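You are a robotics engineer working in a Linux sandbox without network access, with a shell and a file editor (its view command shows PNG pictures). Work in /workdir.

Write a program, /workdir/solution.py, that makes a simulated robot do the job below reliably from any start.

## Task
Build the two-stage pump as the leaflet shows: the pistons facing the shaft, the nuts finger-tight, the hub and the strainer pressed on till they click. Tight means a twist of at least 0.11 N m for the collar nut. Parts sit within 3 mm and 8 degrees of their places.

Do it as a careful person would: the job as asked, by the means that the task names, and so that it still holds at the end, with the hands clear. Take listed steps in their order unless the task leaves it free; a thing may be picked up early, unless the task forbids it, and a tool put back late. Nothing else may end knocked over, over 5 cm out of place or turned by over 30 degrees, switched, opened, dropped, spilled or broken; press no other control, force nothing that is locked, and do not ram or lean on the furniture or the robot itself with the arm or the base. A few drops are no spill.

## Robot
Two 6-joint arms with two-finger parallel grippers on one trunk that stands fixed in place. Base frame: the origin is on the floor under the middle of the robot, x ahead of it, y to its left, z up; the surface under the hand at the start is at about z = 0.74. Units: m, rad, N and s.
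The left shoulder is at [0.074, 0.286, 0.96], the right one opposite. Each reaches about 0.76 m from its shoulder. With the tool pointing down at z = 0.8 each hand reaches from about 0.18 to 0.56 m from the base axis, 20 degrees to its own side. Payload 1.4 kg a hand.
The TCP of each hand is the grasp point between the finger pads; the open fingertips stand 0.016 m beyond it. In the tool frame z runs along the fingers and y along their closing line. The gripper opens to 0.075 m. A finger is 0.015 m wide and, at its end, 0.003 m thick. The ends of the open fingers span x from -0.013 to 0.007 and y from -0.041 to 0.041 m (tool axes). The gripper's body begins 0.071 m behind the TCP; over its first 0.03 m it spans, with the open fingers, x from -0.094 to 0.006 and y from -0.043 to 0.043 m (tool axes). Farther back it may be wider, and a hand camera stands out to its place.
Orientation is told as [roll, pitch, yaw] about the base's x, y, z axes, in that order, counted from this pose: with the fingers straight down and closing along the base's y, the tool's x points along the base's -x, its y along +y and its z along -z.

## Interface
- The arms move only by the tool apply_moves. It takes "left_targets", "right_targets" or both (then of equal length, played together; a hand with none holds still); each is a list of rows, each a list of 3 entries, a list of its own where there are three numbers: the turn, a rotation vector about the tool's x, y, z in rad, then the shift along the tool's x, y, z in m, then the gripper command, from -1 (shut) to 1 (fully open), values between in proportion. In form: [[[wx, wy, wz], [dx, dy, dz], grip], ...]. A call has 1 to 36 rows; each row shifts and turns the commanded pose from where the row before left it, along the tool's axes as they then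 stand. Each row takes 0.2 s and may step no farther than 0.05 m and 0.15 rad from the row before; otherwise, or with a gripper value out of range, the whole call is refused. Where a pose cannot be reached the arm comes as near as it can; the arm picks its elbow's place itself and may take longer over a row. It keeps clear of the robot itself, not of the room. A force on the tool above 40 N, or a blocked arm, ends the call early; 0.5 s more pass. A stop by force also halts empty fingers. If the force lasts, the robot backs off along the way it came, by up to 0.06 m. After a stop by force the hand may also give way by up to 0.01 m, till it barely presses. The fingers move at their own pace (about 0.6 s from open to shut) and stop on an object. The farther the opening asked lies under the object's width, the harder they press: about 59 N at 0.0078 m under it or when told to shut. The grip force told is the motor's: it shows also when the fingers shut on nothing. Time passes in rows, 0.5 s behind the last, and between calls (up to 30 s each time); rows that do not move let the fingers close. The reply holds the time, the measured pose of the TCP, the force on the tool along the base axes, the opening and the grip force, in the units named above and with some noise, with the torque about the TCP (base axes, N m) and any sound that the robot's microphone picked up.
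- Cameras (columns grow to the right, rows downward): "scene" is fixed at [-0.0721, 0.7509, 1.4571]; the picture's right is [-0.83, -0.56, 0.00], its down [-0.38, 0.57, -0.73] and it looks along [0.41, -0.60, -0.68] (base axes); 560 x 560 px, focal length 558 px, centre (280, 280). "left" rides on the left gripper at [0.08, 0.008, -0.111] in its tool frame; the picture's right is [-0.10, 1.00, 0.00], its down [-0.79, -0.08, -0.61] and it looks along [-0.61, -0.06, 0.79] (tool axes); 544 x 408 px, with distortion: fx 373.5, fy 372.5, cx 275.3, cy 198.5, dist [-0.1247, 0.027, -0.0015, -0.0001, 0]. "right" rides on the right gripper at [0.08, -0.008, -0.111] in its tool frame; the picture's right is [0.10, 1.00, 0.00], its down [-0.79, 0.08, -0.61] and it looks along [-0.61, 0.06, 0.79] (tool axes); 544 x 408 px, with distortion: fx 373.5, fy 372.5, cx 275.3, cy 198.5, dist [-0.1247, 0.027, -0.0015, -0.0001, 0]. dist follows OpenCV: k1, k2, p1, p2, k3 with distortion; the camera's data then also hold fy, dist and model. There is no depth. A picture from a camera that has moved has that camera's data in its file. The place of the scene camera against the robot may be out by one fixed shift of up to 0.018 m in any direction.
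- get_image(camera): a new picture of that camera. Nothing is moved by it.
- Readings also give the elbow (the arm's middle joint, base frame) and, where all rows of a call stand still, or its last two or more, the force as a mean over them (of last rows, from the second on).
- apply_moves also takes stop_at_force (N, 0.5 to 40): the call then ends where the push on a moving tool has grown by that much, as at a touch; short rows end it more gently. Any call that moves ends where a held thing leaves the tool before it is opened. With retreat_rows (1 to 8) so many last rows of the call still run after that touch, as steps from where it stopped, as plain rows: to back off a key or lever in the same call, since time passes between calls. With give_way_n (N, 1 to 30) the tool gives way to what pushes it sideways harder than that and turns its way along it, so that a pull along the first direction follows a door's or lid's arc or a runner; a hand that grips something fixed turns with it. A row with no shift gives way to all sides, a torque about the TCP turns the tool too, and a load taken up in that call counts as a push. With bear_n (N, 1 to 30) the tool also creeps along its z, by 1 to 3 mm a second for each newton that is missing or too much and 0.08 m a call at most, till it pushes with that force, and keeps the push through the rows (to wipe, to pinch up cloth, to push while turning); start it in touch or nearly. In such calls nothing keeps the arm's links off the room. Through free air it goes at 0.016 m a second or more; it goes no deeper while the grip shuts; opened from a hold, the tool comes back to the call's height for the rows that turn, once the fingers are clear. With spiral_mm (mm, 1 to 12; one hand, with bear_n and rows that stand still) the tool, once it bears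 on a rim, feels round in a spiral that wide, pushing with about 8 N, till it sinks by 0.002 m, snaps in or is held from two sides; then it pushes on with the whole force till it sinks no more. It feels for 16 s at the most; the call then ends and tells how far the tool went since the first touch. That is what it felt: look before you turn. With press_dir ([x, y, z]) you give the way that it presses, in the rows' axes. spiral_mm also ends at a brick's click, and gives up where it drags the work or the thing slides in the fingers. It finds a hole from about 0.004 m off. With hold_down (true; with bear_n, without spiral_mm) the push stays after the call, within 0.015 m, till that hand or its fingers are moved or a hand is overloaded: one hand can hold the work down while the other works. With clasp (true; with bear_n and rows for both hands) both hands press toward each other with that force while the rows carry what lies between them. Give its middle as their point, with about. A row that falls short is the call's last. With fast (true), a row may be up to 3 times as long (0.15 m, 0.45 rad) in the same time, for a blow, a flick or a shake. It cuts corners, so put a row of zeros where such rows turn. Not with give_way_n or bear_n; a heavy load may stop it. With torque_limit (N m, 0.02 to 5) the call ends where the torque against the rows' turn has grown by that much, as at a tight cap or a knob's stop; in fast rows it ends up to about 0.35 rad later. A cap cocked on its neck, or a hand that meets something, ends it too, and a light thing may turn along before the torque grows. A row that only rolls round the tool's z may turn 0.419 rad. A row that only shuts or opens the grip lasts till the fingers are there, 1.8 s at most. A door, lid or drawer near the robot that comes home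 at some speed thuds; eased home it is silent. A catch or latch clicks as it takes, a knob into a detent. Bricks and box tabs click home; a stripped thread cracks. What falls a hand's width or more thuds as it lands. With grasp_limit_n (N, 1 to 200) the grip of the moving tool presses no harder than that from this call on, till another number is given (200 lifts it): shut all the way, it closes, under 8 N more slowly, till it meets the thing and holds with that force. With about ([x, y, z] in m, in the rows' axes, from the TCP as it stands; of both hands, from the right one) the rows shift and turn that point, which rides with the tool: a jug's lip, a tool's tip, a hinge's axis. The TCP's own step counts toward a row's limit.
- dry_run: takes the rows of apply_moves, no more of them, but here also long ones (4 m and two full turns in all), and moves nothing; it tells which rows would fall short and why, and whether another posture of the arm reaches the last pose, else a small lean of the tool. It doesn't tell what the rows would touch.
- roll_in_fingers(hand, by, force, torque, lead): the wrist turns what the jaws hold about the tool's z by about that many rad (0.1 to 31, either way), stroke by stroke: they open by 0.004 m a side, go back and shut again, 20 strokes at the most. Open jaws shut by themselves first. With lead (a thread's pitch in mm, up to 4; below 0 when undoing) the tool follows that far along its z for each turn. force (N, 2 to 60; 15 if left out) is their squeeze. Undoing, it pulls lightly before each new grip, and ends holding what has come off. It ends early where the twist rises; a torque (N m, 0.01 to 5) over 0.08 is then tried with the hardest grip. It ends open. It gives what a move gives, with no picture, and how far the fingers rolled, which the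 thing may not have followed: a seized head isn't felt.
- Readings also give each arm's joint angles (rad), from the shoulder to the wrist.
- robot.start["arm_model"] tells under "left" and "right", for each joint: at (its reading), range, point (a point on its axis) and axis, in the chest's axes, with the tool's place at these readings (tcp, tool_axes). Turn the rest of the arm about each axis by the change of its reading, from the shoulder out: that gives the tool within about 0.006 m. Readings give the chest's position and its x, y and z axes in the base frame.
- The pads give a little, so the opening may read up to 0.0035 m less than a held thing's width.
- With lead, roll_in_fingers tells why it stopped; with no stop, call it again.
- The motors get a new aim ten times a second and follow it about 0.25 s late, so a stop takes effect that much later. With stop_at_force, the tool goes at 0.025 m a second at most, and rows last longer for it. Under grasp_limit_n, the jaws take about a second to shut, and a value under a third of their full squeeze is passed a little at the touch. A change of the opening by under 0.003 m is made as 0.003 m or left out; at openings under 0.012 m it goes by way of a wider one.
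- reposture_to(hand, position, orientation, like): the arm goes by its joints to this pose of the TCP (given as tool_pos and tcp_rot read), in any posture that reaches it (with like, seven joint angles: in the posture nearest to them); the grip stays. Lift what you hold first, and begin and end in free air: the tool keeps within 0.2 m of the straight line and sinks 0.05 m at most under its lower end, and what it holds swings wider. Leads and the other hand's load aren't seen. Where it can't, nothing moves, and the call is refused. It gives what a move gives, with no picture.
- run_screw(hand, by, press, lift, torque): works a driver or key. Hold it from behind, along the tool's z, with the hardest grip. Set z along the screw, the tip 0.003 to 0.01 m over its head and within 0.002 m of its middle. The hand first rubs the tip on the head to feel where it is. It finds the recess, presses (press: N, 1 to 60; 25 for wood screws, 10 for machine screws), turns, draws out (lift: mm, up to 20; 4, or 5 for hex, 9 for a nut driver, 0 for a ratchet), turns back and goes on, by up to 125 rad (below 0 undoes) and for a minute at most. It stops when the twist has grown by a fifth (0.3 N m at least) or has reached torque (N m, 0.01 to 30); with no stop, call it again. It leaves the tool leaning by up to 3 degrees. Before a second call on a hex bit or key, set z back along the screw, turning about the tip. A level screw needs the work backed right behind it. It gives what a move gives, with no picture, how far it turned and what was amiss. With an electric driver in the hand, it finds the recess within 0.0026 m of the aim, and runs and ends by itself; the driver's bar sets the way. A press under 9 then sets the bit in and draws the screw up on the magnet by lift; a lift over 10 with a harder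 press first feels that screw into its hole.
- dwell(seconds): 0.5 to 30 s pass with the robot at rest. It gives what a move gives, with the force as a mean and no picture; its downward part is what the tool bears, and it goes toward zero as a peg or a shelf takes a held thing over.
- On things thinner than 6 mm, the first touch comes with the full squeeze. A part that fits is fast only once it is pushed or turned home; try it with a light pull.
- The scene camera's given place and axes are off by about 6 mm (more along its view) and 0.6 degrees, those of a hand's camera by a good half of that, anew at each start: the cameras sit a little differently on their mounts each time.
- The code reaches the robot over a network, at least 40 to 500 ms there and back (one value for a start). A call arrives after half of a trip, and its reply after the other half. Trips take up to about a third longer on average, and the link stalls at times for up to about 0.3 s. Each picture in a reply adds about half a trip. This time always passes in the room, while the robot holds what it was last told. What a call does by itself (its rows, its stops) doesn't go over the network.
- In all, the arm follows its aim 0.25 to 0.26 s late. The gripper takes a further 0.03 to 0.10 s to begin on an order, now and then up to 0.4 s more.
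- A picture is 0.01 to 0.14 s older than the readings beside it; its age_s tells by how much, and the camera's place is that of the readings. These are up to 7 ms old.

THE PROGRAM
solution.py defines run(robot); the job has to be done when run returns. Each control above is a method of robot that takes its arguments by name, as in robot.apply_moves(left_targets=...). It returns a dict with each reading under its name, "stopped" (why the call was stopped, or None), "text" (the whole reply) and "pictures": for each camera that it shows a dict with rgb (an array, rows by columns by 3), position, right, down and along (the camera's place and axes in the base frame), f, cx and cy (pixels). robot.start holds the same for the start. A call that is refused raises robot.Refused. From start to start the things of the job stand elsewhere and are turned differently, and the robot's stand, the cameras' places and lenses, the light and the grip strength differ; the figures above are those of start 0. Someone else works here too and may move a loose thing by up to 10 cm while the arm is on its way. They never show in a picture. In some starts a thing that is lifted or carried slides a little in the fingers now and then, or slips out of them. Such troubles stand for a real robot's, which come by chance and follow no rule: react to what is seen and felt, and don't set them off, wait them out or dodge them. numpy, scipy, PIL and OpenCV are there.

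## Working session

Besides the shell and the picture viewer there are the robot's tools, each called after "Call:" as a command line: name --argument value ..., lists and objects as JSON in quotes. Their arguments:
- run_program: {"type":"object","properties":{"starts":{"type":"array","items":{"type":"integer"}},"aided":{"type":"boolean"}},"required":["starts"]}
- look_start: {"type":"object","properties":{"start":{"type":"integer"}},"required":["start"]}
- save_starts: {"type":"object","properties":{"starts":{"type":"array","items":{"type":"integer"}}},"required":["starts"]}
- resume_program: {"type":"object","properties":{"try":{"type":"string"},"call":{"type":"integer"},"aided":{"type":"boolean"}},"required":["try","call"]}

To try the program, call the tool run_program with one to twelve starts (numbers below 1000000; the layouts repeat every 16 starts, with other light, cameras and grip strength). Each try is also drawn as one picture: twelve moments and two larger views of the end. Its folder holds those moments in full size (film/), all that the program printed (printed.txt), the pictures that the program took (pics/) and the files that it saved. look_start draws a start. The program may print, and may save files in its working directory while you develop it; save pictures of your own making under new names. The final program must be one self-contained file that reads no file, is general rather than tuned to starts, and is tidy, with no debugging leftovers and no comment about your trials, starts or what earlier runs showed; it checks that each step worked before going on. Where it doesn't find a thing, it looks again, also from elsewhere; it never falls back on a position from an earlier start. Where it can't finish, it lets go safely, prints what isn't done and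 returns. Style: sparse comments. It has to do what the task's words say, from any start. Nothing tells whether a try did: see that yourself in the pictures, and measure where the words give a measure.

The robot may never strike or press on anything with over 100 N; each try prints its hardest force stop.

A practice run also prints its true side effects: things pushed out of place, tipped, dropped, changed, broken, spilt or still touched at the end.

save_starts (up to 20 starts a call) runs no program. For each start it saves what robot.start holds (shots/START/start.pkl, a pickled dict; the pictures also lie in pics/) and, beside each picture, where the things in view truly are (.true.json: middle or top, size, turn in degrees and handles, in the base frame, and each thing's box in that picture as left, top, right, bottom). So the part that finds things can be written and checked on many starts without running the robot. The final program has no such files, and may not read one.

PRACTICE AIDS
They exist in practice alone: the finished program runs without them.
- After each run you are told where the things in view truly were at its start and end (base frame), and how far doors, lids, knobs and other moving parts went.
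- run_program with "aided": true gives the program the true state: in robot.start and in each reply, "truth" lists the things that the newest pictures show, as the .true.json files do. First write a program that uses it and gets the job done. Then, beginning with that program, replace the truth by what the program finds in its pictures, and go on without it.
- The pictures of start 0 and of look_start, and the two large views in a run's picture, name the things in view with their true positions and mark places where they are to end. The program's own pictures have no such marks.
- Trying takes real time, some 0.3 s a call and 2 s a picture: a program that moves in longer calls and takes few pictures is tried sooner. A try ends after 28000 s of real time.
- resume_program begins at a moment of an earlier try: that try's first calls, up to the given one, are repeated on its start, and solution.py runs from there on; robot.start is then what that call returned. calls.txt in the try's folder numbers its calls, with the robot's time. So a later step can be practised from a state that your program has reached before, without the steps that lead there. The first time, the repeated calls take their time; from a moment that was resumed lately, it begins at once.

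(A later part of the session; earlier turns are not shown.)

```bash
cd /workdir; wc -l src/*; cat src/70_survey.py
```

```text
   114 src/00_base.py
   211 src/10_shape.py
   190 src/20_view.py
   118 src/25_parts.py
   131 src/30_chain.py
   311 src/40_arm.py
   328 src/50_scene.py
   273 src/55_detect.py
   303 src/60_plan.py
   270 src/70_survey.py
   414 src/75_handle.py
   122 src/77_nuts.py
   170 src/80_job.py
  2955 total
# ---------------------------------------------------------------- looking around

def heading_of(arm, point):
    away = np.asarray(point)[:2] - arm.chain.shoulder[:2]
    return math.atan2(away[1], away[0])


def gaze(arm, point, height, rotation):
    """The tool pose at that height from which the camera sees the point beside the fingertips."""
    ray, eye = rotation @ [-0.42, 0, 0.91], rotation @ arm.mount[:3, 3]
    return frame(point - ray * (point[2] - height - eye[2]) / ray[2] - eye, rotation)


def leaning(heading, yaw, outward, sideways=0.0):
    return rot(Z * heading) @ rot([sideways, -outward, 0]) @ rot(Z * yaw) @ DOWN


def scan_for_pump(view):
    """Likely poses of the pump housing, the best first."""
    offsets = np.mgrid[-0.16:0.16:0.004, -0.2:0.2:0.004].reshape(2, -1).T
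    found, layers = [], view.layers()
    for yaw in np.arange(-20, 21, 5) * DEG:
        pose = flat(0.45, 0.04, TABLE, yaw)
        _, points, _, normals, _ = (column[::4] for column in view.edges(HOUSING, pose))
        score = np.zeros(len(offsets))
        for some in batches(len(offsets)):
            pixels = view.pixels(points + np.pad(offsets[some], ((0, 0), (0, 1)))[:, None])
            cell = np.clip(np.round(pixels), 0, np.array(view.rgb.shape[1::-1]) - 1).astype(int)
            score[some] = (layers[layer_of(normals), cell[..., 1], cell[..., 0]] * view.shows(pixels)).mean(1)
        for _ in range(3):
            k = score.argmax()
            found.append((score[k], shifted(pose, np.r_[offsets[k], 0])))
            score[norm(offsets - offsets[k]) < 0.015] = -1
    return [pose for _, pose in sorted(found, key=lambda pair: -pair[0])[:10]]


class Survey:
    """Finds the pump, measures both arms against it, and finds the parts."""

    def __init__(self, arms, scene):
        self.arms, self.scene, self.views, self.round = arms, scene, [], 0
        self.blanket = Relief([slab(0.1, 0.7, -0.7, 0.7, 0.86), slab(0.66, 0.9, -0.7, 0.7, 0.95),
                               slab(0.71, 0.9, -0.7, 0.7, 1.05)], scene.ground)

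    def cover(self):
        """Heights that also clear the parts whose places aren't known."""
        return self.blanket if self.scene.pump is None else Relief(self.scene.skins(()), self.blanket)

    def park(self, arm, relief):
        heading = math.copysign(55 * DEG, arm.chain.shoulder[1])
        pose = frame(np.r_[arm.chain.shoulder[:2] + polar(0.27, heading), 0.96], leaning(heading, 0, 0.1))
        if norm(arm.pose[:3, 3] - pose[:3, 3]) > 0.03:
            arm.travel(pose, relief)

    def make_way(self, arm, relief):
        for other in self.arms:
            if other is not arm:
                self.park(other, relief)

    def visit(self, arm, pose):
        """The view from a tool pose, or None if the arm can't get there."""
        for known in (False, True)[:1 + bool(self.scene.parts)]:
            with contextlib.suppress(Trouble):
                relief = self.scene.relief() if known else self.cover()
                self.make_way(arm, relief)
                arm.travel(pose, relief)
                return arm.look()
        return None

    def peek(self, arm, point, yaw, height, outward=0.0, sideways=0.0):
        poses = np.array([gaze(arm, point, height, leaning(heading_of(arm, point), yaw * DEG, outward + more, sideways))
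                          for more in np.arange(0, 0.5, 0.05)])
        able = np.flatnonzero(arm.chain.solve(poses)[1] > 0.05)
        return self.visit(arm, poses[able[0]]) if len(able) else None

    def measure_camera(self, arm):
        views = [arm.look()]
        for width in (0.04, 0.015):
            arm.open(width)
            views.append(arm.look())
        arm.find_mount(views)
        arm.open(0)
        arm.sight = arm.look()

    def first_sight(self, arm, view):
        """Fits the pump while the arm's errors are still unknown."""
        fits = []
        for pose in scan_for_pump(view):
            about = pose @ frame(Z * 0.03)
            fit = best_fit([(view, HOUSING, pose, ())], about, sizes(20, 4), (12, 8, 5, 3, 2),
                           scatter(sizes(4, 3), 4), 0.55)
            fits.append((fit.quality, fit.move @ pose))
            if fit.quality > 0.55:
                break
        quality, pose = max(fits, key=lambda pair: pair[0])
        note("first sight", arm.side, quality, untwist(pose))  #dbg
        if quality < 0.47:
            return False
        if self.scene.pump is None:
            self.scene.pump = flat(*pose[:2, 3], TABLE, yaw_of(pose))
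        fit = Fit([(view, HOUSING, pose, ())], frame(view.tool[:3, 3]), sizes(10, 3), (3, 2))
        arm.chain.learn(view.joints, view.reading, self.scene.pump @ inv(fit.move @ pose) @ view.tool, fit.info)
        return True

    def measure_arm(self, arm):
        rounds = [(0, 0.96, 0.15, 0), (-45, 0.89, 0.45, 0.1), (-90, 0.95, 0.1, -0.12), (-50, 0.9, -0.1, 0.12),
                  (-5, 0.89, 0.4, -0.12), (40, 0.97, 0.35, 0.15), (90, 0.9, 0.2, -0.05), (35, 0.9, 0.0, -0.12)]
        for stance in rounds:
            middle = (0.45, 0.04) if self.scene.pump is None else self.scene.pump[:2, 3]
            view = self.peek(arm, np.r_[middle, 0.78], *stance)
            if not view:
                continue
            self.views.append(copy.copy(view))
            if not arm.chain.sightings:
                self.first_sight(arm, view)
                continue
            fit = best_fit([(view, HOUSING, self.scene.pump, ())], frame(view.tool[:3, 3]), sizes(10, 2),
                           (12, 8, 5, 3, 2), scatter(sizes(3, 1), 8), 0.55)
            note("pump", arm.side, fit.quality, fit.state * 1e3)  #dbg
            if fit.quality > 0.45:
                arm.adjust(view, fit)
        if len(arm.chain.sightings) < 4:
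            raise Failure("the pump housing can't be found")

    def centre_on_robot(self):
        """Moves the pump in the model to where it leaves the shoulders at their given places."""
        given = np.array([arm.chain.shoulder for arm in self.arms])
        found = np.array([carry(arm.chain.base, arm.chain.shoulder) for arm in self.arms])
        turn = wrap(math.atan2(*np.diff(given, axis=0)[0, 1::-1]) - math.atan2(*np.diff(found, axis=0)[0, 1::-1]))
        move = flat(*given.mean(0)[:2], 0, turn) @ flat(*-found.mean(0)[:2])
        self.scene.pump = move @ self.scene.pump
        for arm in self.arms:
            arm.chain.rebase(move)
            arm.offset = np.eye(4)

    def worth(self, view, spots, tall=0.0):
        """How well a view shows each of the spots, with a part of that height on it."""
        rays = view.pose[:3, 3] - spots
        seen = view.shows(view.pixels(spots + 0.02 * np.array([X, Y, -X, -Y, 2 * Z])[:, None])).all(0)
        seen &= view.clear(spots, [(HOUSING, self.scene.pump)])
        seen = seen * np.where(view.shows(view.pixels(spots + Z * tall * 0.8)), 1, 0.25)
        return seen * np.minimum(1, (0.31 / norm(rays)) ** 2 * unit(rays)[:, 2] / 0.8) * (norm(rays) < 0.4)

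    def viewpoints(self, spots, need):
        """Arms and tool poses that show each of the spots as well as it needs."""
        options, worth = [], []
        tall = max((kind.height for kind in self.scene.missing()), default=0) if self.round else 0
        for arm in self.arms:
            poses = np.array([frame(np.r_[arm.chain.shoulder[:2] + polar(radius, heading), 0.91],
                                    leaning(heading, yaw * DEG, outward))
                              for heading in (np.arange(-90, 91, 15) + 6 * self.round % 15) * DEG
                              for radius in (0.2, 0.27, 0.34, 0.41, 0.48)
                              for yaw in np.arange(-80, 81, 40) + 17 * self.round % 40 - 17
                              for outward in (-0.25, 0, 0.25)])
            view = copy.copy(arm.sight)
            poses = poses[self.blanket.rise(poses, hand_cloud(0), MARGIN) < -0.01]
            for pose in poses[strain(arm, poses, self.blanket) < 0.9]:
                view.pose = pose @ arm.mount
                options.append((arm, pose))
                worth.append(self.worth(view, spots, tall))
        worth, chosen = np.array(worth), []
        while (gain := np.minimum(worth, need).sum(1)).max() > 0.012 * len(spots):
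            chosen.append(options[gain.argmax()])
            need = np.maximum(need - worth[gain.argmax()], 0)
            worth[gain.argmax()] = 0
        note("views", len(chosen), need.mean(), (need > 0.3).mean())  #dbg
        return sorted(chosen, key=lambda option: -heading_of(option[0], option[1][:, 3]) * option[0].chain.shoulder[1])

    def locate(self, arm, view, shift=3, turn=1):
        """Corrects the tool's pose by the pump, if the view shows enough of it."""
        scene = self.scene
        marks = [(HOUSING, scene.pump)] + [part.solid for kind in (PLATE, CARRIER) for part in scene.fitted(kind)]
        if not view.shows(view.pixels(carry(scene.pump, HOUSING.points[::20]))).mean() > 0.15:
            return False
        others = self.nearby(arm, view)
        sights = [(view, shape, pose, [other for other in others if other[1] is not pose]) for shape, pose in marks]
        sigma = sizes(shift, turn)
        fit = best_fit(sights, frame(view.tool[:3, 3]), sigma, (9, 4, 2), scatter(sigma * 0.6, 4), 0.5)
        note("  pump", fit.quality, fit.count, fit.state * 1e3, fit.spread * 1e3)  #dbg
        found = fit.quality > 0.42 and fit.weakest > 0.25 and fit.count > 60
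        if found:
            arm.adjust(view, fit)
        show(view, "pump", sights)  #dbg
        return found

    def nearby(self, arm, view, without=()):
        """The solids that may hide something in this arm's view."""
        held = [(arm.load.kind.shape, view.tool @ arm.hold)] if arm.load and arm.load not in without else []
        return held + [solid for solid in self.scene.solids([arm.load, *without])
                       if norm(solid[1][:2, 3] - view.tool[:2, 3]) < 0.16 + solid[0].radius]

    def count(self, view):
        """Takes stock by a view, if there is one; gives the parts that it shows."""
        if not view:
            return []
        self.locate(view.arm, view)
        seen = take_stock(view, self.scene)
        show(view, "stock", [(view, *part.solid, ()) for part in self.scene.loose()])  #dbg
        return seen

    def close_up(self, part):
        arm = min(self.arms, key=lambda arm: norm(arm.chain.shoulder - part.middle))
        return self.peek(arm, part.middle, 0, 0.9)

    def tour(self, spots, need, done):
        """Looks over the spots, and closely at whatever may be a lost part, till `done()` says that it is enough."""
        chosen = self.viewpoints(spots, need)
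        self.round += 1
        for arm in sorted(self.arms, key=lambda arm: -sum(owner is arm for owner, _ in chosen)):
            for pose in (pose for owner, pose in chosen if owner is arm and not done()):
                for part in self.count(self.visit(arm, pose)):
                    if part.kind in self.scene.astray and part in self.scene.parts and part.belief <= 0.8:
                        note("  lead", part.kind.name, part.belief, part.middle)  #dbg
                        self.count(self.close_up(part))
        return done()

    def spots(self, centre=(0.44, 0.03), span=(0.24, 0.53)):
        grid = np.mgrid[-span[0]:span[0]:0.025, -span[1]:span[1]:0.025].reshape(2, -1).T + centre
        grid = grid[np.array([self.scene.in_reach(spot) for spot in grid])]
        return np.c_[grid, self.scene.floor.heights[self.scene.floor.cells(grid)] + 0.012]

    def find_parts(self):
        scene, spots = self.scene, self.spots()
        need = np.full(len(spots), 0.75)
        while self.views:
            view = self.views.pop()
            view.arm.place(view)
            if len(self.views) % 2 and self.locate(view.arm, view):
                take_stock(view, scene)
                need = np.maximum(need - self.worth(view, spots) * 0.7, 0)
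        for attempt in range(3):
            scene.astray = set(scene.missing() if attempt > 1 else ())
            if self.tour(spots, need, lambda: not scene.missing()):
                break
            note("missing", [kind.name for kind in scene.missing()])  #dbg
            need = np.full(len(spots), 0.9)
        corners = np.vstack([carry(pose, shape.hull)[:, :2] for shape, pose in scene.solids()])
        scene.patch = ConvexHull(corners).equations

    def review(self, part):
        """Looks afresh at a part and what is around it."""
        spots = self.spots(part.middle[:2], (0.05, 0.05))
        for other in self.scene.loose():
            other.range = np.inf
        if len(spots):
            self.tour(spots, np.full(len(spots), 1.0), lambda: False)

    def search(self, kind, place):
        """Looks for a part that has gone: first around its last place, then everywhere."""
        def done():
            return kind not in self.scene.missing()

        self.scene.astray.add(kind)
        note("SEARCH", kind.name, place)  #dbg
        for spots in [self.spots(place[:2], (span, span)) for span in (0.08, 0.15)] + [self.spots()] * 2:
            if done() or len(spots) and self.tour(spots, np.full(len(spots), 1.3), done):
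                return
        if not self.scene.loose(kind):
            raise Failure(f"no {kind.name} can be found")

    def calibrate(self):
        for arm in self.arms:
            self.park(arm, self.blanket)
            self.measure_camera(arm)
        for arm in self.arms:
            self.measure_arm(arm)
        for _ in range(3):
            self.centre_on_robot()
        self.scene.sort_out()
        note("pump at", untwist(self.scene.pump), [arm.chain.errors * 1e3 for arm in self.arms])  #dbg
```

```bash
cd /workdir; cat src/55_detect.py src/50_scene.py
```

```text
# ---------------------------------------------------------------- finding parts in a picture

EDGE_SAMPLES, TINT_SAMPLES, TILE = 56, 12, 24
SHIFTS = np.mgrid[-12:13:2, -12:13:2].reshape(2, -1).T


def spaced(weights, count):
    total = np.cumsum(weights)
    return np.searchsorted(total, (np.arange(count) + 0.5) * total[-1] / count)


@functools.cache
def looks(kind, rest, elevation):
    """Poses of a resting part at many turns, with the edges and tints that a camera on the -x side sees of each."""
    shape, pose = kind.shape, kind.rests[rest]
    period = 2 * math.pi if rest else 0 if kind is PLATE else kind.period
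    step = 0.0055 if period < math.pi else 0.004 if (kind, rest) == (SHAFT, 1) else 0.008
    count = int(period * max(shape.radius, 0.02) / step) + 1
    rows = []
    for yaw in np.arange(count) * period / count:
        placed = flat(yaw=yaw) @ pose
        middle = carry(placed, shape.middle)
        eye = carry(inv(placed), middle + 0.27 * rot(Y * elevation * DEG) @ -X)
        edges = shape.outline(eye)
        length = norm(np.cross(shape.tangents[edges], unit(eye - shape.points[edges])))
        edges = edges[spaced(shape.weights[edges] ** 2 * length, EDGE_SAMPLES)]
        tints = shape.true_colours(eye, placed[2, :3])
        tints = tints if len(tints) else np.array([0])
        tints = tints[spaced(np.bincount(shape.patches[tints])[shape.patches[tints]] ** -0.7, TINT_SAMPLES)]
        points = carry(placed, np.vstack([shape.points[edges], shape.spots[tints]])) - middle
        rows.append((shifted(placed, -middle), middle[2], points, shape.tangents[edges] @ placed[:3, :3].T,
                     shape.colours[tints]))
    return [np.array(column) for column in zip(*rows)]


def glare(kind):
    """The polished shaft mirrors the mat, so less of its outline shows."""
    return 0.06 * (kind is SHAFT)


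def unexplained(view, known):
    """The picture's layers without the edges of the known solids."""
    layers = view.layers()
    marks = np.zeros((8, *layers.shape[1:]), np.uint8)
    for shape, pose in known:
        _, _, pixels, normals, _ = view.edges(shape, pose)
        marks[layer_of(normals), pixels[:, 1].round().astype(int), pixels[:, 0].round().astype(int)] = 1
    marks = np.array([cv2.dilate(mark, np.ones((7, 7))) for mark in marks]) > 0
    marks = marks | np.roll(marks, 1, 0) | np.roll(marks, -1, 0)
    layers[:8][marks] = np.minimum(layers[:8][marks], 0.15)
    layers[8:] -= 1
    return layers


def suspects(view, wanted, known, area, level=TABLE):
    """Rough poses about that level, with scores, at which the wanted (kind, rest) pairs match the picture."""
    if view.pose[2, 3] < level + 0.05:
        return []
    view = view.shrunk(np.clip((view.pose[2, 3] - level) / 0.26, 0.35, 1))
    layers, eye, border = unexplained(view, known), view.pose[:3, 3], 16
    busy = cv2.blur((layers[:8].max(0) > 0.6).astype(np.float32), (2 * TILE, 2 * TILE)) > 0.05
    layers = np.pad(layers.astype(np.float32), ((0, 0), (border, border), (border, border)))
    strides = np.array([1, layers.shape[2]])
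    weights = np.float32([1 / EDGE_SAMPLES] * EDGE_SAMPLES + [0.3 / TINT_SAMPLES] * TINT_SAMPLES)
    tiles = np.mgrid[TILE // 2:busy.shape[1]:TILE, TILE // 2:busy.shape[0]:TILE].reshape(2, -1).T
    found = []
    for tile, spot in zip(tiles, view.on_level(tiles, level + 0.012)):
        ray = unit(spot - eye)
        if not busy[tile[1], tile[0]] or norm(spot - eye) > 0.43 or not area(spot):
            continue
        bearing = flat(yaw=math.atan2(ray[1], ray[0]))
        sets = [looks(kind, rest, 8 * round(math.asin(-ray[2]) / DEG / 8)) for kind, rest in wanted]
        poses, heights, points, tangents, tints = (np.concatenate(column) for column in zip(*sets))
        heights = heights + level + 0.003
        points = carry(bearing, points) + (eye + ray * ((heights - eye[2]) / ray[2])[:, None])[:, None]
        pixels, normals, _ = view.normals(points[:, :EDGE_SAMPLES], carry(bearing, tangents))
        pixels = np.concatenate([pixels, view.pixels(points[:, EDGE_SAMPLES:])], 1)
        seen = view.shows(pixels, 0)
        cells = np.round(pixels + border).astype(int) @ strides + np.c_[layer_of(normals), tints] * layers[0].size
        cells = np.where(seen, cells, 0)
        scores = np.vstack([np.einsum("ij,ijk->ik", weights * seen[some],
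                                      layers.take(cells[some, :, None] + SHIFTS @ strides, mode="clip"))
                            for some in batches(len(cells))])
        scores /= np.maximum(seen @ weights / weights.sum(), 0.7)[:, None]
        first = 0
        for (kind, rest), one in zip(wanted, sets):
            own = scores[first:first + len(one[0])]
            k, shift = np.unravel_index(own.argmax(), own.shape)
            if own[k, shift] > (0.28 if (kind, rest) == (SHAFT, 0) else 0.38 - glare(kind)):
                middle = view.on_level(tile + SHIFTS[shift], heights[first + k])[0]
                found.append((own[k, shift], kind, rest, shifted(bearing @ poses[first + k], middle)))
            first += len(own)
    kept = []
    for suspect in sorted(found, key=lambda row: -row[0]):
        score, kind, rest, pose = suspect
        middle = carry(pose, kind.shape.middle)
        near = [other for other in kept if norm(carry(other[3], other[1].shape.middle) - middle) < 0.014]
        odd = rest >= kind.usual
        if odd and (sum(other[2] >= other[1].usual for other in kept) > 11
                    or sum(other[1] is kind for other in near) > 3):
            continue
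        if not any(other[1:3] == (kind, rest) or other[0] > score + 0.15 for other in near):
            kept.append(suspect)
    return kept


def tint_match(view, kind, pose, others):
    """How well the part's faces show their colours. The worst face counts; of a nut, whose top glints, the best."""
    shape = kind.shape
    index = shape.true_colours(carry(inv(pose), view.pose[:3, 3]), pose[2, :3])
    index = index[view.clear(carry(pose, shape.spots[index] + shape.spot_normals[index] * 1.5 * MM), others)]
    columns, rows = view.pixels(carry(pose, shape.spots[index])).T.round().astype(int)
    shown = view.tints[shape.colours[index] - WARM, rows % view.rgb.shape[0], columns % view.rgb.shape[1]]
    patches = shape.patches[index]
    scores = [(shown[patches == patch].sum() + 3) / ((patches == patch).sum() + 3) for patch in set(patches)]
    return (max if kind is NUT else min)(scores, default=1)


def mat_around(view, scene, part):
    """How much of the bare table around a part looks like the mat, which isn't so for the leaflet's drawings."""
    radius = max(part.kind.radius, part.kind.height / 2) + 8 * MM
    ring = part.middle * [1, 1, 0] + np.c_[polar(radius, turns(10)), [TABLE] * 36]
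    ring = ring[scene.floor.grown(6)[scene.floor.cells(ring)] < TABLE + MM]
    columns, rows = view.pixels(ring[view.clear(ring, scene.fixed() + [part.solid])]).T.round().astype(int)
    return (1 - view.tints[:, rows, columns].sum(0)).mean() if len(rows) > 5 else 1


def refit(view, kind, pose, others, spread):
    """Fits a resting part whose place is known to about `spread` mm. A lying one may be rolled or end for end."""
    about = frame(carry(pose, kind.shape.middle))
    far = 2.6 * spread * MM * view.focal[0] / norm(about[:3, 3] - view.pose[:3, 3])
    reaches = [reach for reach in (12, 7, 4) if reach < far] + [3, 2]
    if tilt_of(pose) < LEVEL:
        sigma = sizes((spread, spread, 2), (0, 0, 6 if kind.period and kind is not PLATE else 0))
        return Fit([(view, kind.shape, pose, others)], about, sigma, reaches)
    sigma = sizes((spread, spread, 3), 6)
    variants = [pose @ flat(yaw=spin) for spin in turns(72 if kind is SHAFT else 360)]
    if kind is STRAINER and abs(pose[2, 2]) < 0.3:
        variants.append(turned(pose, Z * math.pi, carry(pose, Z * 32.8 * MM)))
    fits = [Fit([(view, kind.shape, one, others)], about, sigma, [max(reaches[0], 6), *reaches[1:]])
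            for one in variants]
    best, variant = max(zip(fits, variants), key=lambda pair: pair[0].quality)
    best.move = best.move @ variant @ inv(pose)
    for _ in range(2 if best.quality > 0.22 else 0):
        fit = best_fit([(view, kind.shape, best.move @ pose, others)], about, sigma, (4, 3, 2),
                       scatter(sizes(1.5, 3), 7))
        gain, fit.move = fit.quality - best.quality, fit.move @ best.move
        best = fit
        if gain < 0.03:
            break
    return best


def spin_scores(view, marks, poses, others):
    """How much of the marks is seen in the picture, for each of their poses."""
    scores = []
    for pose in poses:
        _, _, pixels, normals, weight = view.edges(marks, pose, others)
        offsets, strength = view.crossings(pixels, normals, 2) if len(weight) else (np.zeros((0, 1)), 0)
        scores.append(weight @ ((strength * np.exp(-0.5 * offsets ** 2)).max(1) - 0.15))
    return np.array(scores)


def spin_shaft(view, part, others):
    """Turns the shaft's model, tooth by tooth, till its eccentric lies on that in the pictures."""
    poses = [part.pose @ flat(yaw=k * SHAFT.period) for k in range(10)]
    scores = 0.6 * part.spins + spin_scores(view, SHAFT.shape, poses, others)
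    note("  throw", scores - scores.max())  #dbg
    part.pose, part.spins = poses[scores.argmax()], np.roll(scores, -scores.argmax())


def spin_plate(view, part, others):
    """Turns the port plate's model till its holes lie on those in the pictures."""
    yaws, level = np.arange(120) * 3 * DEG, part.pose @ flat(yaw=-yaw_of(part.pose))
    others = others + [(PLATE_BOSS, part.pose)]
    part.spins = 0.7 * part.spins + spin_scores(view, PLATE_HOLES, [level @ flat(yaw=yaw) for yaw in yaws], others)
    pose = level @ flat(yaw=yaws[part.spins.argmax()])
    part.pose = Fit([(view, PLATE_HOLES, pose, others)], pose, sizes(0, (0, 0, 2)), (3, 2)).move @ pose


def candidates(view, scene, floor_for):
    """Kinds and rough poses for the loose parts in a picture."""
    eye, kinds = view.pose[:3, 3], [kind for kind in KINDS if len(scene.fitted(kind)) < kind.count]
    astray = [(kind, rest) for kind in kinds if kind in scene.astray for rest in range(len(kind.rests))]
    usual = [(kind, rest) for kind in kinds for rest in range(kind.usual)]
    found = suspects(view, usual, scene.fixed(), scene.in_reach)
    if astray:
        known = scene.solids([part for part in scene.loose()
                              if part.kind in scene.astray and not (part.upright and part.belief > 3)])
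        found += suspects(view, astray, known, scene.in_reach)
        heights = scene.floor.grown(15)
        for level in TABLE + np.array([0.045, 0.08]):
            found += suspects(view, astray, known, lambda spot: heights[scene.floor.cells(spot)] > level - 0.02, level)
    for _, kind, _, rough in found:
        roughs = [rough] + [rough @ flat(-3 * MM, yaw=math.pi)] * bool(kind is PISTON and tilt_of(rough) < LEVEL)
        yield from ((kind, pose) for rough in roughs for pose in scene.footings(kind, rough, eye, floor_for(kind)))
    for part in scene.loose():
        if not part.upright and norm(part.middle - eye) < 0.36 and view.shows(view.pixels(part.middle[None])).all():
            yield part.kind, part.pose


def sightings(view, scene):
    """The loose parts that a picture shows, the surest first."""
    known, found, eye, floor_for = scene.fixed(), [], view.pose[:3, 3], functools.cache(scene.floor_for)
    for kind, placed in candidates(view, scene, floor_for):
        fit = refit(view, kind, placed, known, 2)
        if tilt_of(placed) > LEVEL and fit.quality > 0.25:
            pose = fit.move @ placed
            bedded = floor_for(kind).bed(pose, kind.cloud, eye - carry(pose, kind.shape.middle))
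            if norm(bedded[:3, 3] - pose[:3, 3]) > 3 * MM:
                fit, placed = refit(view, kind, bedded, known, 2), bedded
        part = Part(kind, fit.move @ placed, view.time)
        part.lift, part.range = fit.state[2], norm(part.middle - eye)
        match = min(fit.quality, fit.weakest + 0.12) + glare(kind)
        part.belief = (match - 0.25) * math.sqrt(min(fit.count, 500)) / 5
        if tilt_of(placed) > LEVEL:
            afloat = -floor_for(kind).rise(part.pose[None], kind.cloud, 1.5)[0]
            part.belief *= 0.9 * (not part.upright) * np.clip(1.6 - afloat / (8 * MM), 0.3, 1)
            shown = view.shows(view.pixels(carry(part.pose, kind.cloud))).mean()
            part.belief *= min(0.2 + 3 * mat_around(view, scene, part), 1) * min(shown / 0.8, 1) ** 2
        if part.belief > 0.25:
            part.belief *= min(1, 1.4 * tint_match(view, kind, part.pose, known)) ** 2
            found += [part] * bool(part.belief > 0.25)
    kept = []
    for part in sorted(found, key=lambda part: -part.belief):
        cloud = carry(part.pose, part.kind.cloud)
        outlines = [cv2.convexHull(view.pixels(carry(other.pose, other.kind.shape.hull)).astype(np.float32))
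                    for other in kept if other.kind is not BOARD or part.kind is BOARD or part.middle[2] < TABLE + 0.02]
        samples = view.pixels(cloud[::max(1, len(cloud) // 40)]).tolist()
        covered = [any(cv2.pointPolygonTest(outline, sample, False) > 0 for outline in outlines) for sample in samples]
        if np.mean(covered) < 0.45:
            kept.append(part)
    return kept


def take_stock(view, scene, close=False):
    """Updates the loose parts by a picture; a close one is trusted over what was known. Returns those it shows."""
    seen, shifts = [], []
    for part in scene.guesses:
        part.advance(view.time)
    for new in sightings(view, scene):
        new.pose = shifted(new.pose, -Z * new.lift * new.upright)
        twins = [part for part in scene.guesses if part.kind is new.kind and part not in seen and not part.fitted
                 and norm(part.middle - new.middle) < 0.018 and abs(part.pose[:3, 2] @ new.pose[:3, 2]) > 0.9
                 and part.upright == new.upright]
        part = twins[0] if twins else new
        if twins:
            shifts += [new.middle - part.middle] * bool(new.upright and new.range < 0.3)
            if new.range < part.range or close and new.range < 0.3:
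                spin = yaw_of(inv(new.pose) @ part.pose) * new.upright
                rest = wrap(spin, part.kind.period) if part.kind.period and part.kind is not PLATE else 0
                part.pose = new.pose @ flat(yaw=spin - rest)
                part.range, part.time = new.range, new.time
            part.belief, part.lift = part.belief + new.belief, new.lift
        else:
            scene.guesses.append(new)
        part.belief = min(part.belief, scene.trust(part))
        if part.kind is PLATE:
            new.spins = part.spins
            spin_plate(view, new, scene.fixed())
            part.spins, part.pose = new.spins, part.pose @ flat(yaw=yaw_of(inv(part.pose) @ new.pose))
        seen.append(part)
    for part in [part for part in scene.guesses if not part.fitted and part not in seen]:
< truncated lines 264-323 >
...idth * 0.7
        bites = ((8 * MM, 1.0), (4.5 * MM, 1.7), (2.5 * MM, 3.0))[:2 + (self.width < 0.017)]
        for closing in (line, -line)[:0 if slope > 0.52 else 1 if len(self.yaws) > 30 else 2]:
            for pitch, place, (bite, price) in itertools.product(np.arange(-50, 58, 6) * DEG, places, bites):
                rotation = rot(-closing * pitch) @ np.c_[np.cross(closing, along), closing, along]
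                pose = frame(place - rotation @ [5 * MM * math.sin(pitch), 0, TIP - bite], rotation)
                grasps.append(Grasp(pose, self.width, opening, price + 6 * slope + 12 * steep))
        return grasps


class Ends(Grip):
    """The grip on both ends of a part on its side, `off` mm above its axis. It can only lay the part elsewhere."""

    def __init__(self, height, off):
        super().__init__(height, 0, height, ())
        self.off = off * MM

    def side_grasps(self, down):
        return self.pinches(Z, [Z * self.top / 2 - unit(down * [1, 1, 0]) * self.off], down)


class Wall(Grip):
    """The grip with one finger in a ring's bore, which takes only so much of the finger's widening end."""

    def __init__(self, outer, bore, low, top):
        inner, self.bore = math.sqrt(bore ** 2 - 7 ** 2), bore * MM
        super().__init__(outer - inner, low, top, range(0, 360, 15), (0, -(outer + inner) / 2), 2.8)

    def grasps(self, yaws, pitch, roll=0.0, flip=0.0, rise=0.0, price=0.0):
        side = round(math.cos(flip))
        for more in np.arange(12) * MM:
            for grasp in super().grasps([0], pitch, roll, flip, rise + more, price):
                end = carry(grasp.pose, FINGERS[side].points + Y * side * grasp.opening / 2 + Z * MM)
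                end = end[end[:, 2] < self.top + MM, :2]
                centring = -X * (end[:, 0].max() + end[:, 0].min()) / 2
                if norm(end + centring[:2]).max() < self.bore - 1.2 * MM and np.ptp(end[:, 0]) < 1.65 * self.bore:
                    return [grasp.moved(flat(yaw=yaw) @ frame(centring), 8 * roll) for yaw in yaws]
        return []

    def side_grasps(self, _):
        return []


class Kind:
    """A sort of part. It looks the same after a turn by `period` (0: round). It is fitted by its first grip.
    It may be found `lying` at a tilt, and after a fall at any tilt up to `tumble`, on the sides given by `spins`.
    A flat part may have a `bore`, opening at that height, by which it can be dragged."""

    def __init__(self, name, pieces, count, period, grips, lying=0, tumble=180, spins=(0,), bore=0, step=1.2):
        self.name, self.count, self.period, self.grips, self.bore = name, count, period * DEG, grips, bore * MM
        self.shape = Shape(pieces, step, step / 2.4)
        if period < 360:
            self.shape.middle[:2] = 0
        self.skin, self.cloud = self.shape.skin(0.75 * step), self.shape.skin(4)
        self.height, self.radius = self.shape.high[2], norm(self.shape.hull[:, :2]).max()
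        self.crown = self.cloud[self.cloud[:, 2] > 0.4 * self.height]
        usual = [(0, 0)] + [(lying, spins[0])] * (lying > 0)
        others = [(tilt, spin) for tilt in range(18, tumble + 1, 18) for spin in spins[:1 if tilt == 180 else None]]
        self.usual = len(usual)
        self.rests = [self.rest(rot(Y * tilt * DEG) @ rot(Z * spin * DEG)) for tilt, spin in usual + others]

    def rest(self, rotation):
        """The pose on level ground with the middle over the origin."""
        pose = frame(rotation=rotation) @ frame(-self.shape.middle)
        return shifted(pose, -Z * carry(pose, self.shape.hull)[:, 2].min())


IDLER = Kind("idler gear", gear() + rod(6, 20, 41.5, 1.5, GREY), 1, 36,
             [Grip(12, 26, 40, deep=24.8), Grip(34.5, 13, 23.4, range(0, 360, 12))], spins=[18])
SHAFT = Kind("drive shaft", shaft(), 1, 36, [Grip(15, 62, 87)], lying=98, tumble=126, spins=[18])
PLATE = Kind("port plate", port_plate(), 1, 360, [Grip(37, 9, 17.6), Wall(18.4, 11.8, 8, 17.6)], tumble=36, bore=17.6)
ECCENTRIC = Kind("eccentric bearing", bearing(20, 16.4, 12.6, 9.85, 13.8, WARM), 1, 0,
                 [Grip(40, 3, 13.8), Wall(20, 9.85, 1, 13.8)], tumble=90, bore=13.8)
PISTON = Kind("piston element", piston(), 3, 360,
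              [Grip(24, 11, 25.7, (0, 180), (-1, 0), deep=3), Grip(39.1, 10, 22, (90,), (0, 5.1)), Ends(25.7, 4)],
              spins=(90, 270, 0, 180))
CARRIER = Kind("bearing carrier", carrier(), 1, 120, [Grip(43, 10, 19), Wall(21.4, 17.85, 8.5, 19)],
               tumble=54, spins=(0, 30, 60, 90), bore=10)
NUT = Kind("collar nut", nut(), 3, 60,
           [Grip(13, 7, 16, range(30, 360, 60), deep=3), Grip(14, 5, 16, range(0, 180, 15), slack=3.8, deep=3),
            Ends(16, 1)])
BEARING = Kind("shaft bearing", bearing(17.5, 14.8, 10.5, 7.7, 10.8, GREY), 1, 0,
               [Grip(35, 4.4, 10.8, deep=2.2)], tumble=90, bore=10.8)
SPACER = Kind("bronze spacer", [Prism(circle(11.9), 0, 9.7, WARM, rims=(0.6, 1)),
                                hole(circle(7.8), 0, 9.7, rims=(0.3, 1))],
              1, 0, [Grip(24, 2.5, 9.7)], tumble=90, bore=9.7)
HUB = Kind("coupling hub", hub(), 1, 120,
           [Grip(40, 3.5, 13), Grip(8.7, 14, 24, (90, 210, 330), (0, -15.3), 3.5), Ends(13, 16), Ends(25, 15)],
           spins=(0, 30, 60, 90))
STRAINER = Kind("suction strainer", strainer(), 1, 0, [Grip(35, 30, 52, deep=18), Ends(52.4, 1)], lying=90)
SPIDER = Kind("drive spider", spider(), 1, 60,
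              [Grip(40, 3.5, 10.3, range(0, 360, 60)), Grip(6.3, 0.5, 10.3, range(30, 360, 60), (18, 0), 3)],
              tumble=90, spins=(0, 30))
BOARD = Kind("gear board", gear_board(), 1, 180, [], tumble=0, step=2.5)
KINDS = [BOARD, PLATE, CARRIER, SHAFT, STRAINER, IDLER, ECCENTRIC, HUB, SPIDER, BEARING, PISTON, SPACER, NUT]
HOUSING = Shape(housing(), 2.5, 1.0)
HOUSING_SKIN = HOUSING.skin(1.0)
PLATE_HOLES, PLATE_BOSS = Shape(plate_holes()), Shape([Prism(circle(18.4), 7, 17.6)])


class Part:
    def __init__(self, kind, pose, time=0.0):
        self.kind, self.pose, self.fitted = kind, pose, False
        self.belief, self.range, self.lift, self.spins = 5.0, 0.0, 0.0, 0.0
        self.time, self.trail = time, [np.r_[time, self.middle]]

    @property
    def solid(self):
        return self.kind.shape, self.pose

    @property
    def middle(self):
        return carry(self.pose, self.kind.shape.middle)

    @property
    def upright(self):
        return tilt_of(self.pose) < LEVEL

    def advance(self, time):
        """Puts a part that has been found farther along a line at each search where it will be at that time."""
        if len(self.trail) > 2:
            steps = np.diff(self.trail[-3:], axis=0)
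            old, new = steps[:, 1:3] / np.maximum(steps[:, :1], 1)
            if norm(new - old) < 0.35 * norm(new):
                self.pose, self.time = shifted(self.pose, np.r_[new, 0] * (time - self.time)), time


class Relief:
    """The height of everything over the table. Where the hand is above it, it can also come and go straight up."""
    CELL, CORNER, SIZE = 1.5 * MM, np.array([-0.1, -0.8]), (740, 1070)

    def __init__(self, clouds=(), base=None):
        self.heights = np.full(self.SIZE, TABLE, np.float32) if base is None else base.heights.copy()
        for cloud in clouds:
            np.maximum.at(self.heights, self.cells(cloud), cloud[:, 2].astype(np.float32))
        self._grown = {}

    def cells(self, points):
        cell = np.clip((points[..., :2] - self.CORNER) / self.CELL, 0, np.array(self.SIZE) - 1).astype(np.int32)
        return cell[..., 0], cell[..., 1]

    def grown(self, margin):
        if margin not in self._grown:
            size = 2 * round(abs(margin) * MM / self.CELL) + 1
            disc = cv2.getStructuringElement(cv2.MORPH_ELLIPSE, (size, size))
            self._grown[margin] = (cv2.dilate if margin > 0 else cv2.erode)(self.heights, disc)
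        return self._grown[margin]

    def hides(self, eyes, point):
        """Whether something stands between each eye and the point."""
        lines = point + (eyes - point)[:, None] * np.linspace(0, 0.9, 50)[:, None]
        return (self.grown(1.5)[self.cells(lines)] > lines[..., 2]).any(1) | behind_trunk(eyes, point)

    def bed(self, pose, cloud, ray):
        """The pose, slid a little along the ray till the cloud just touches; unchanged if there is no such place."""
        poses = np.array([shifted(pose, ray / ray[2] * height) for height in np.arange(-10, 11) * MM])
        gap = np.abs(self.rise(poses, cloud, -3))
        return poses[gap.argmin()] if gap.min() < MM else pose

    def rise(self, poses, cloud, margin):
        """How far each pose would have to rise for the cloud to clear all that is within `margin` mm sideways."""
        heights, result = self.grown(margin), [np.zeros(0)]
        for some in (np.asarray(poses[rows], np.float32) for rows in batches(len(poses))):
            points = cloud.astype(np.float32) @ some[:, :3, :3].transpose(0, 2, 1) + some[:, None, :3, 3]
            result.append((heights[self.cells(points)] - points[..., 2]).max(1))
        return np.concatenate(result)


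def slab(x0, x1, y0, y1, height):
    grid = np.mgrid[x0:x1:MM, y0:y1:MM].reshape(2, -1).T
    return np.c_[grid, np.full(len(grid), height)]


class Scene:
    """The pump and the parts. `guesses` holds all that was ever sighted, `parts` the likeliest set of them.
    Parts of the `astray` kinds may lie on anything and in any way. `clicked` tells that a snap fit was heard."""

    def __init__(self):
        self.pump, self.guesses, self.parts, self.astray, self.clicked = None, [], [], set(), False
        self.ground = Relief([slab(-0.1, 0.155, -0.435, 0.435, 0.845)])
        self.floor, self.misses, self.time = self.ground, [], 0.0

    def on_pump(self, x=0.0, y=0.0, z=0.0, yaw=0.0):
        return self.pump @ flat(x * MM, y * MM, z * MM, yaw)

    def by_pump(self, part, within=0.14):
        return norm(carry(inv(self.pump), part.middle)[:2]) < within

    @staticmethod
    def in_reach(spot):
        return 0.16 < spot[0] < 0.73 and abs(spot[1]) < 0.62

    def loose(self, kind=None):
        return [part for part in self.parts if not part.fitted and kind in (None, part.kind)]

    def fitted(self, kind=None):
        return [part for part in self.parts if part.fitted and kind in (None, part.kind)]

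    def missing(self):
        sure = [part.kind for part in self.parts if part.belief > 0.8]
        return [kind for kind in KINDS if sure.count(kind) < kind.count]

    def trust(self, part):
        """The greatest belief in a part: low where the fingers have twice closed on nothing."""
        misses = sum(kind is part.kind and norm(place - part.middle) < 0.035 for kind, place in self.misses)
        return 5 if misses < 2 else 0.7

    def fixed(self):
        return [(HOUSING, self.pump)] + [part.solid for part in self.fitted()]

    def solids(self, without=()):
        return [(HOUSING, self.pump)] + [part.solid for part in self.parts if part not in without]

    def sort_out(self):
        self.guesses, self.parts = [part for part in self.guesses if part.belief > 0], []
        for part in sorted(self.guesses, key=lambda part: -part.belief - 10 * part.fitted):
            inside = any(other.kind.shape.envelops(carry(inv(other.pose) @ part.pose, part.kind.cloud)).mean() > 0.25
                         for other in self.loose() if norm(other.middle - part.middle) < 0.12)
            if part.fitted or not inside and sum(other.kind is part.kind for other in self.parts) < part.kind.count:
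                self.parts.append(part)
        self.floor = Relief(self.skins([part for part in self.loose() if part.kind is not BOARD]), self.ground)

    def lose(self, part):
        self.guesses = [other for other in self.guesses if other.kind is not part.kind or other in self.parts]
        part.belief, part.fitted = 0, False
        self.sort_out()

    def floor_for(self, kind):
        if kind in self.astray and kind is not BOARD:
            return Relief(self.skins(self.loose(kind)), self.ground)
        return self.ground if kind is BOARD else self.floor

    def footings(self, kind, pose, eye, floor):
        """The poses along the line of sight at which the part would rest on the floor."""
        middle, level = carry(pose, kind.shape.middle), tilt_of(pose) < LEVEL
        foot = carry(pose, kind.shape.hull)[:, 2].min()
        slide = (eye - middle) / (eye - middle)[2]
        track = middle + slide * (TABLE - foot + np.arange(0, 0.1, 0.002))[:, None]
        reach = np.vstack([np.zeros(2), polar(kind.radius * 0.8, turns(90))])[:5 if kind in self.astray else 1]
        heights = np.unique(floor.heights[floor.cells(track[:, None, :2] + reach)].round(3))
        last = 0.0
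        for height in heights if level else np.r_[TABLE, heights]:
            placed = shifted(pose, slide * (height - foot))
            cloud = carry(placed, kind.cloud)
            gap = cloud[:, 2] - floor.heights[floor.cells(cloud)]
            borne = abs(floor.heights[floor.cells(carry(placed, kind.shape.middle))] - height) < MM
            if not level:
                borne = gap.min() < 6 * MM
            elif kind in self.astray:
                borne = (np.abs(gap[cloud[:, 2] < height + 2 * MM]) < 2.5 * MM).mean() > 0.4
            if borne and (gap < -4 * MM).mean() < 0.1 and height > last + (2 if level else 7) * MM:
                last = height
                yield placed

    def skins(self, without):
        return [carry(self.pump, HOUSING_SKIN)] + [carry(part.pose, part.kind.skin) for part in self.parts
                                                   if part not in without]

    def relief(self, without=()):
        """All that is known, with a ramp behind it where the leaflet may lean."""
        relief = Relief(self.skins(without), self.ground)
        xs, ys = (Relief.CORNER[k] + Relief.CELL * np.arange(Relief.SIZE[k]) for k in (0, 1))
        foot = np.where(np.abs(ys - self.pump[1, 3]) < 0.4, max(0.6, self.pump[0, 3] + 0.16), 0.8)
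        for part in self.loose():
            beside = np.abs(ys - part.middle[1]) < 0.12
            foot[beside] = np.maximum(foot[beside], part.middle[0] + part.kind.radius + 0.025)
        ramp = np.clip(TABLE + 1.7 * (xs[:, None] - foot), 0, 1.03)
        relief.heights = np.maximum(relief.heights, ramp, dtype=np.float32)
        return relief

    def free_spots(self, part):
        """Places well clear of everything else, within the patch of table on which things were found."""
        grid = np.mgrid[0.2:0.6:0.02, -0.5:0.5:0.02].reshape(2, -1).T
        grid = grid[(grid @ self.patch[:, :2].T + self.patch[:, 2] < -0.012 - part.kind.radius / 2).all(1)]
        relief = self.relief([part])
        room = cv2.distanceTransform((relief.heights < TABLE + MM).astype(np.uint8), cv2.DIST_L2, 5) * Relief.CELL
        room = room[relief.cells(grid)] - part.kind.radius
        roomy = room > np.clip(room.max(initial=0) - 0.005, 0.008, 0.022)
        return grid[roomy], room[roomy]
```

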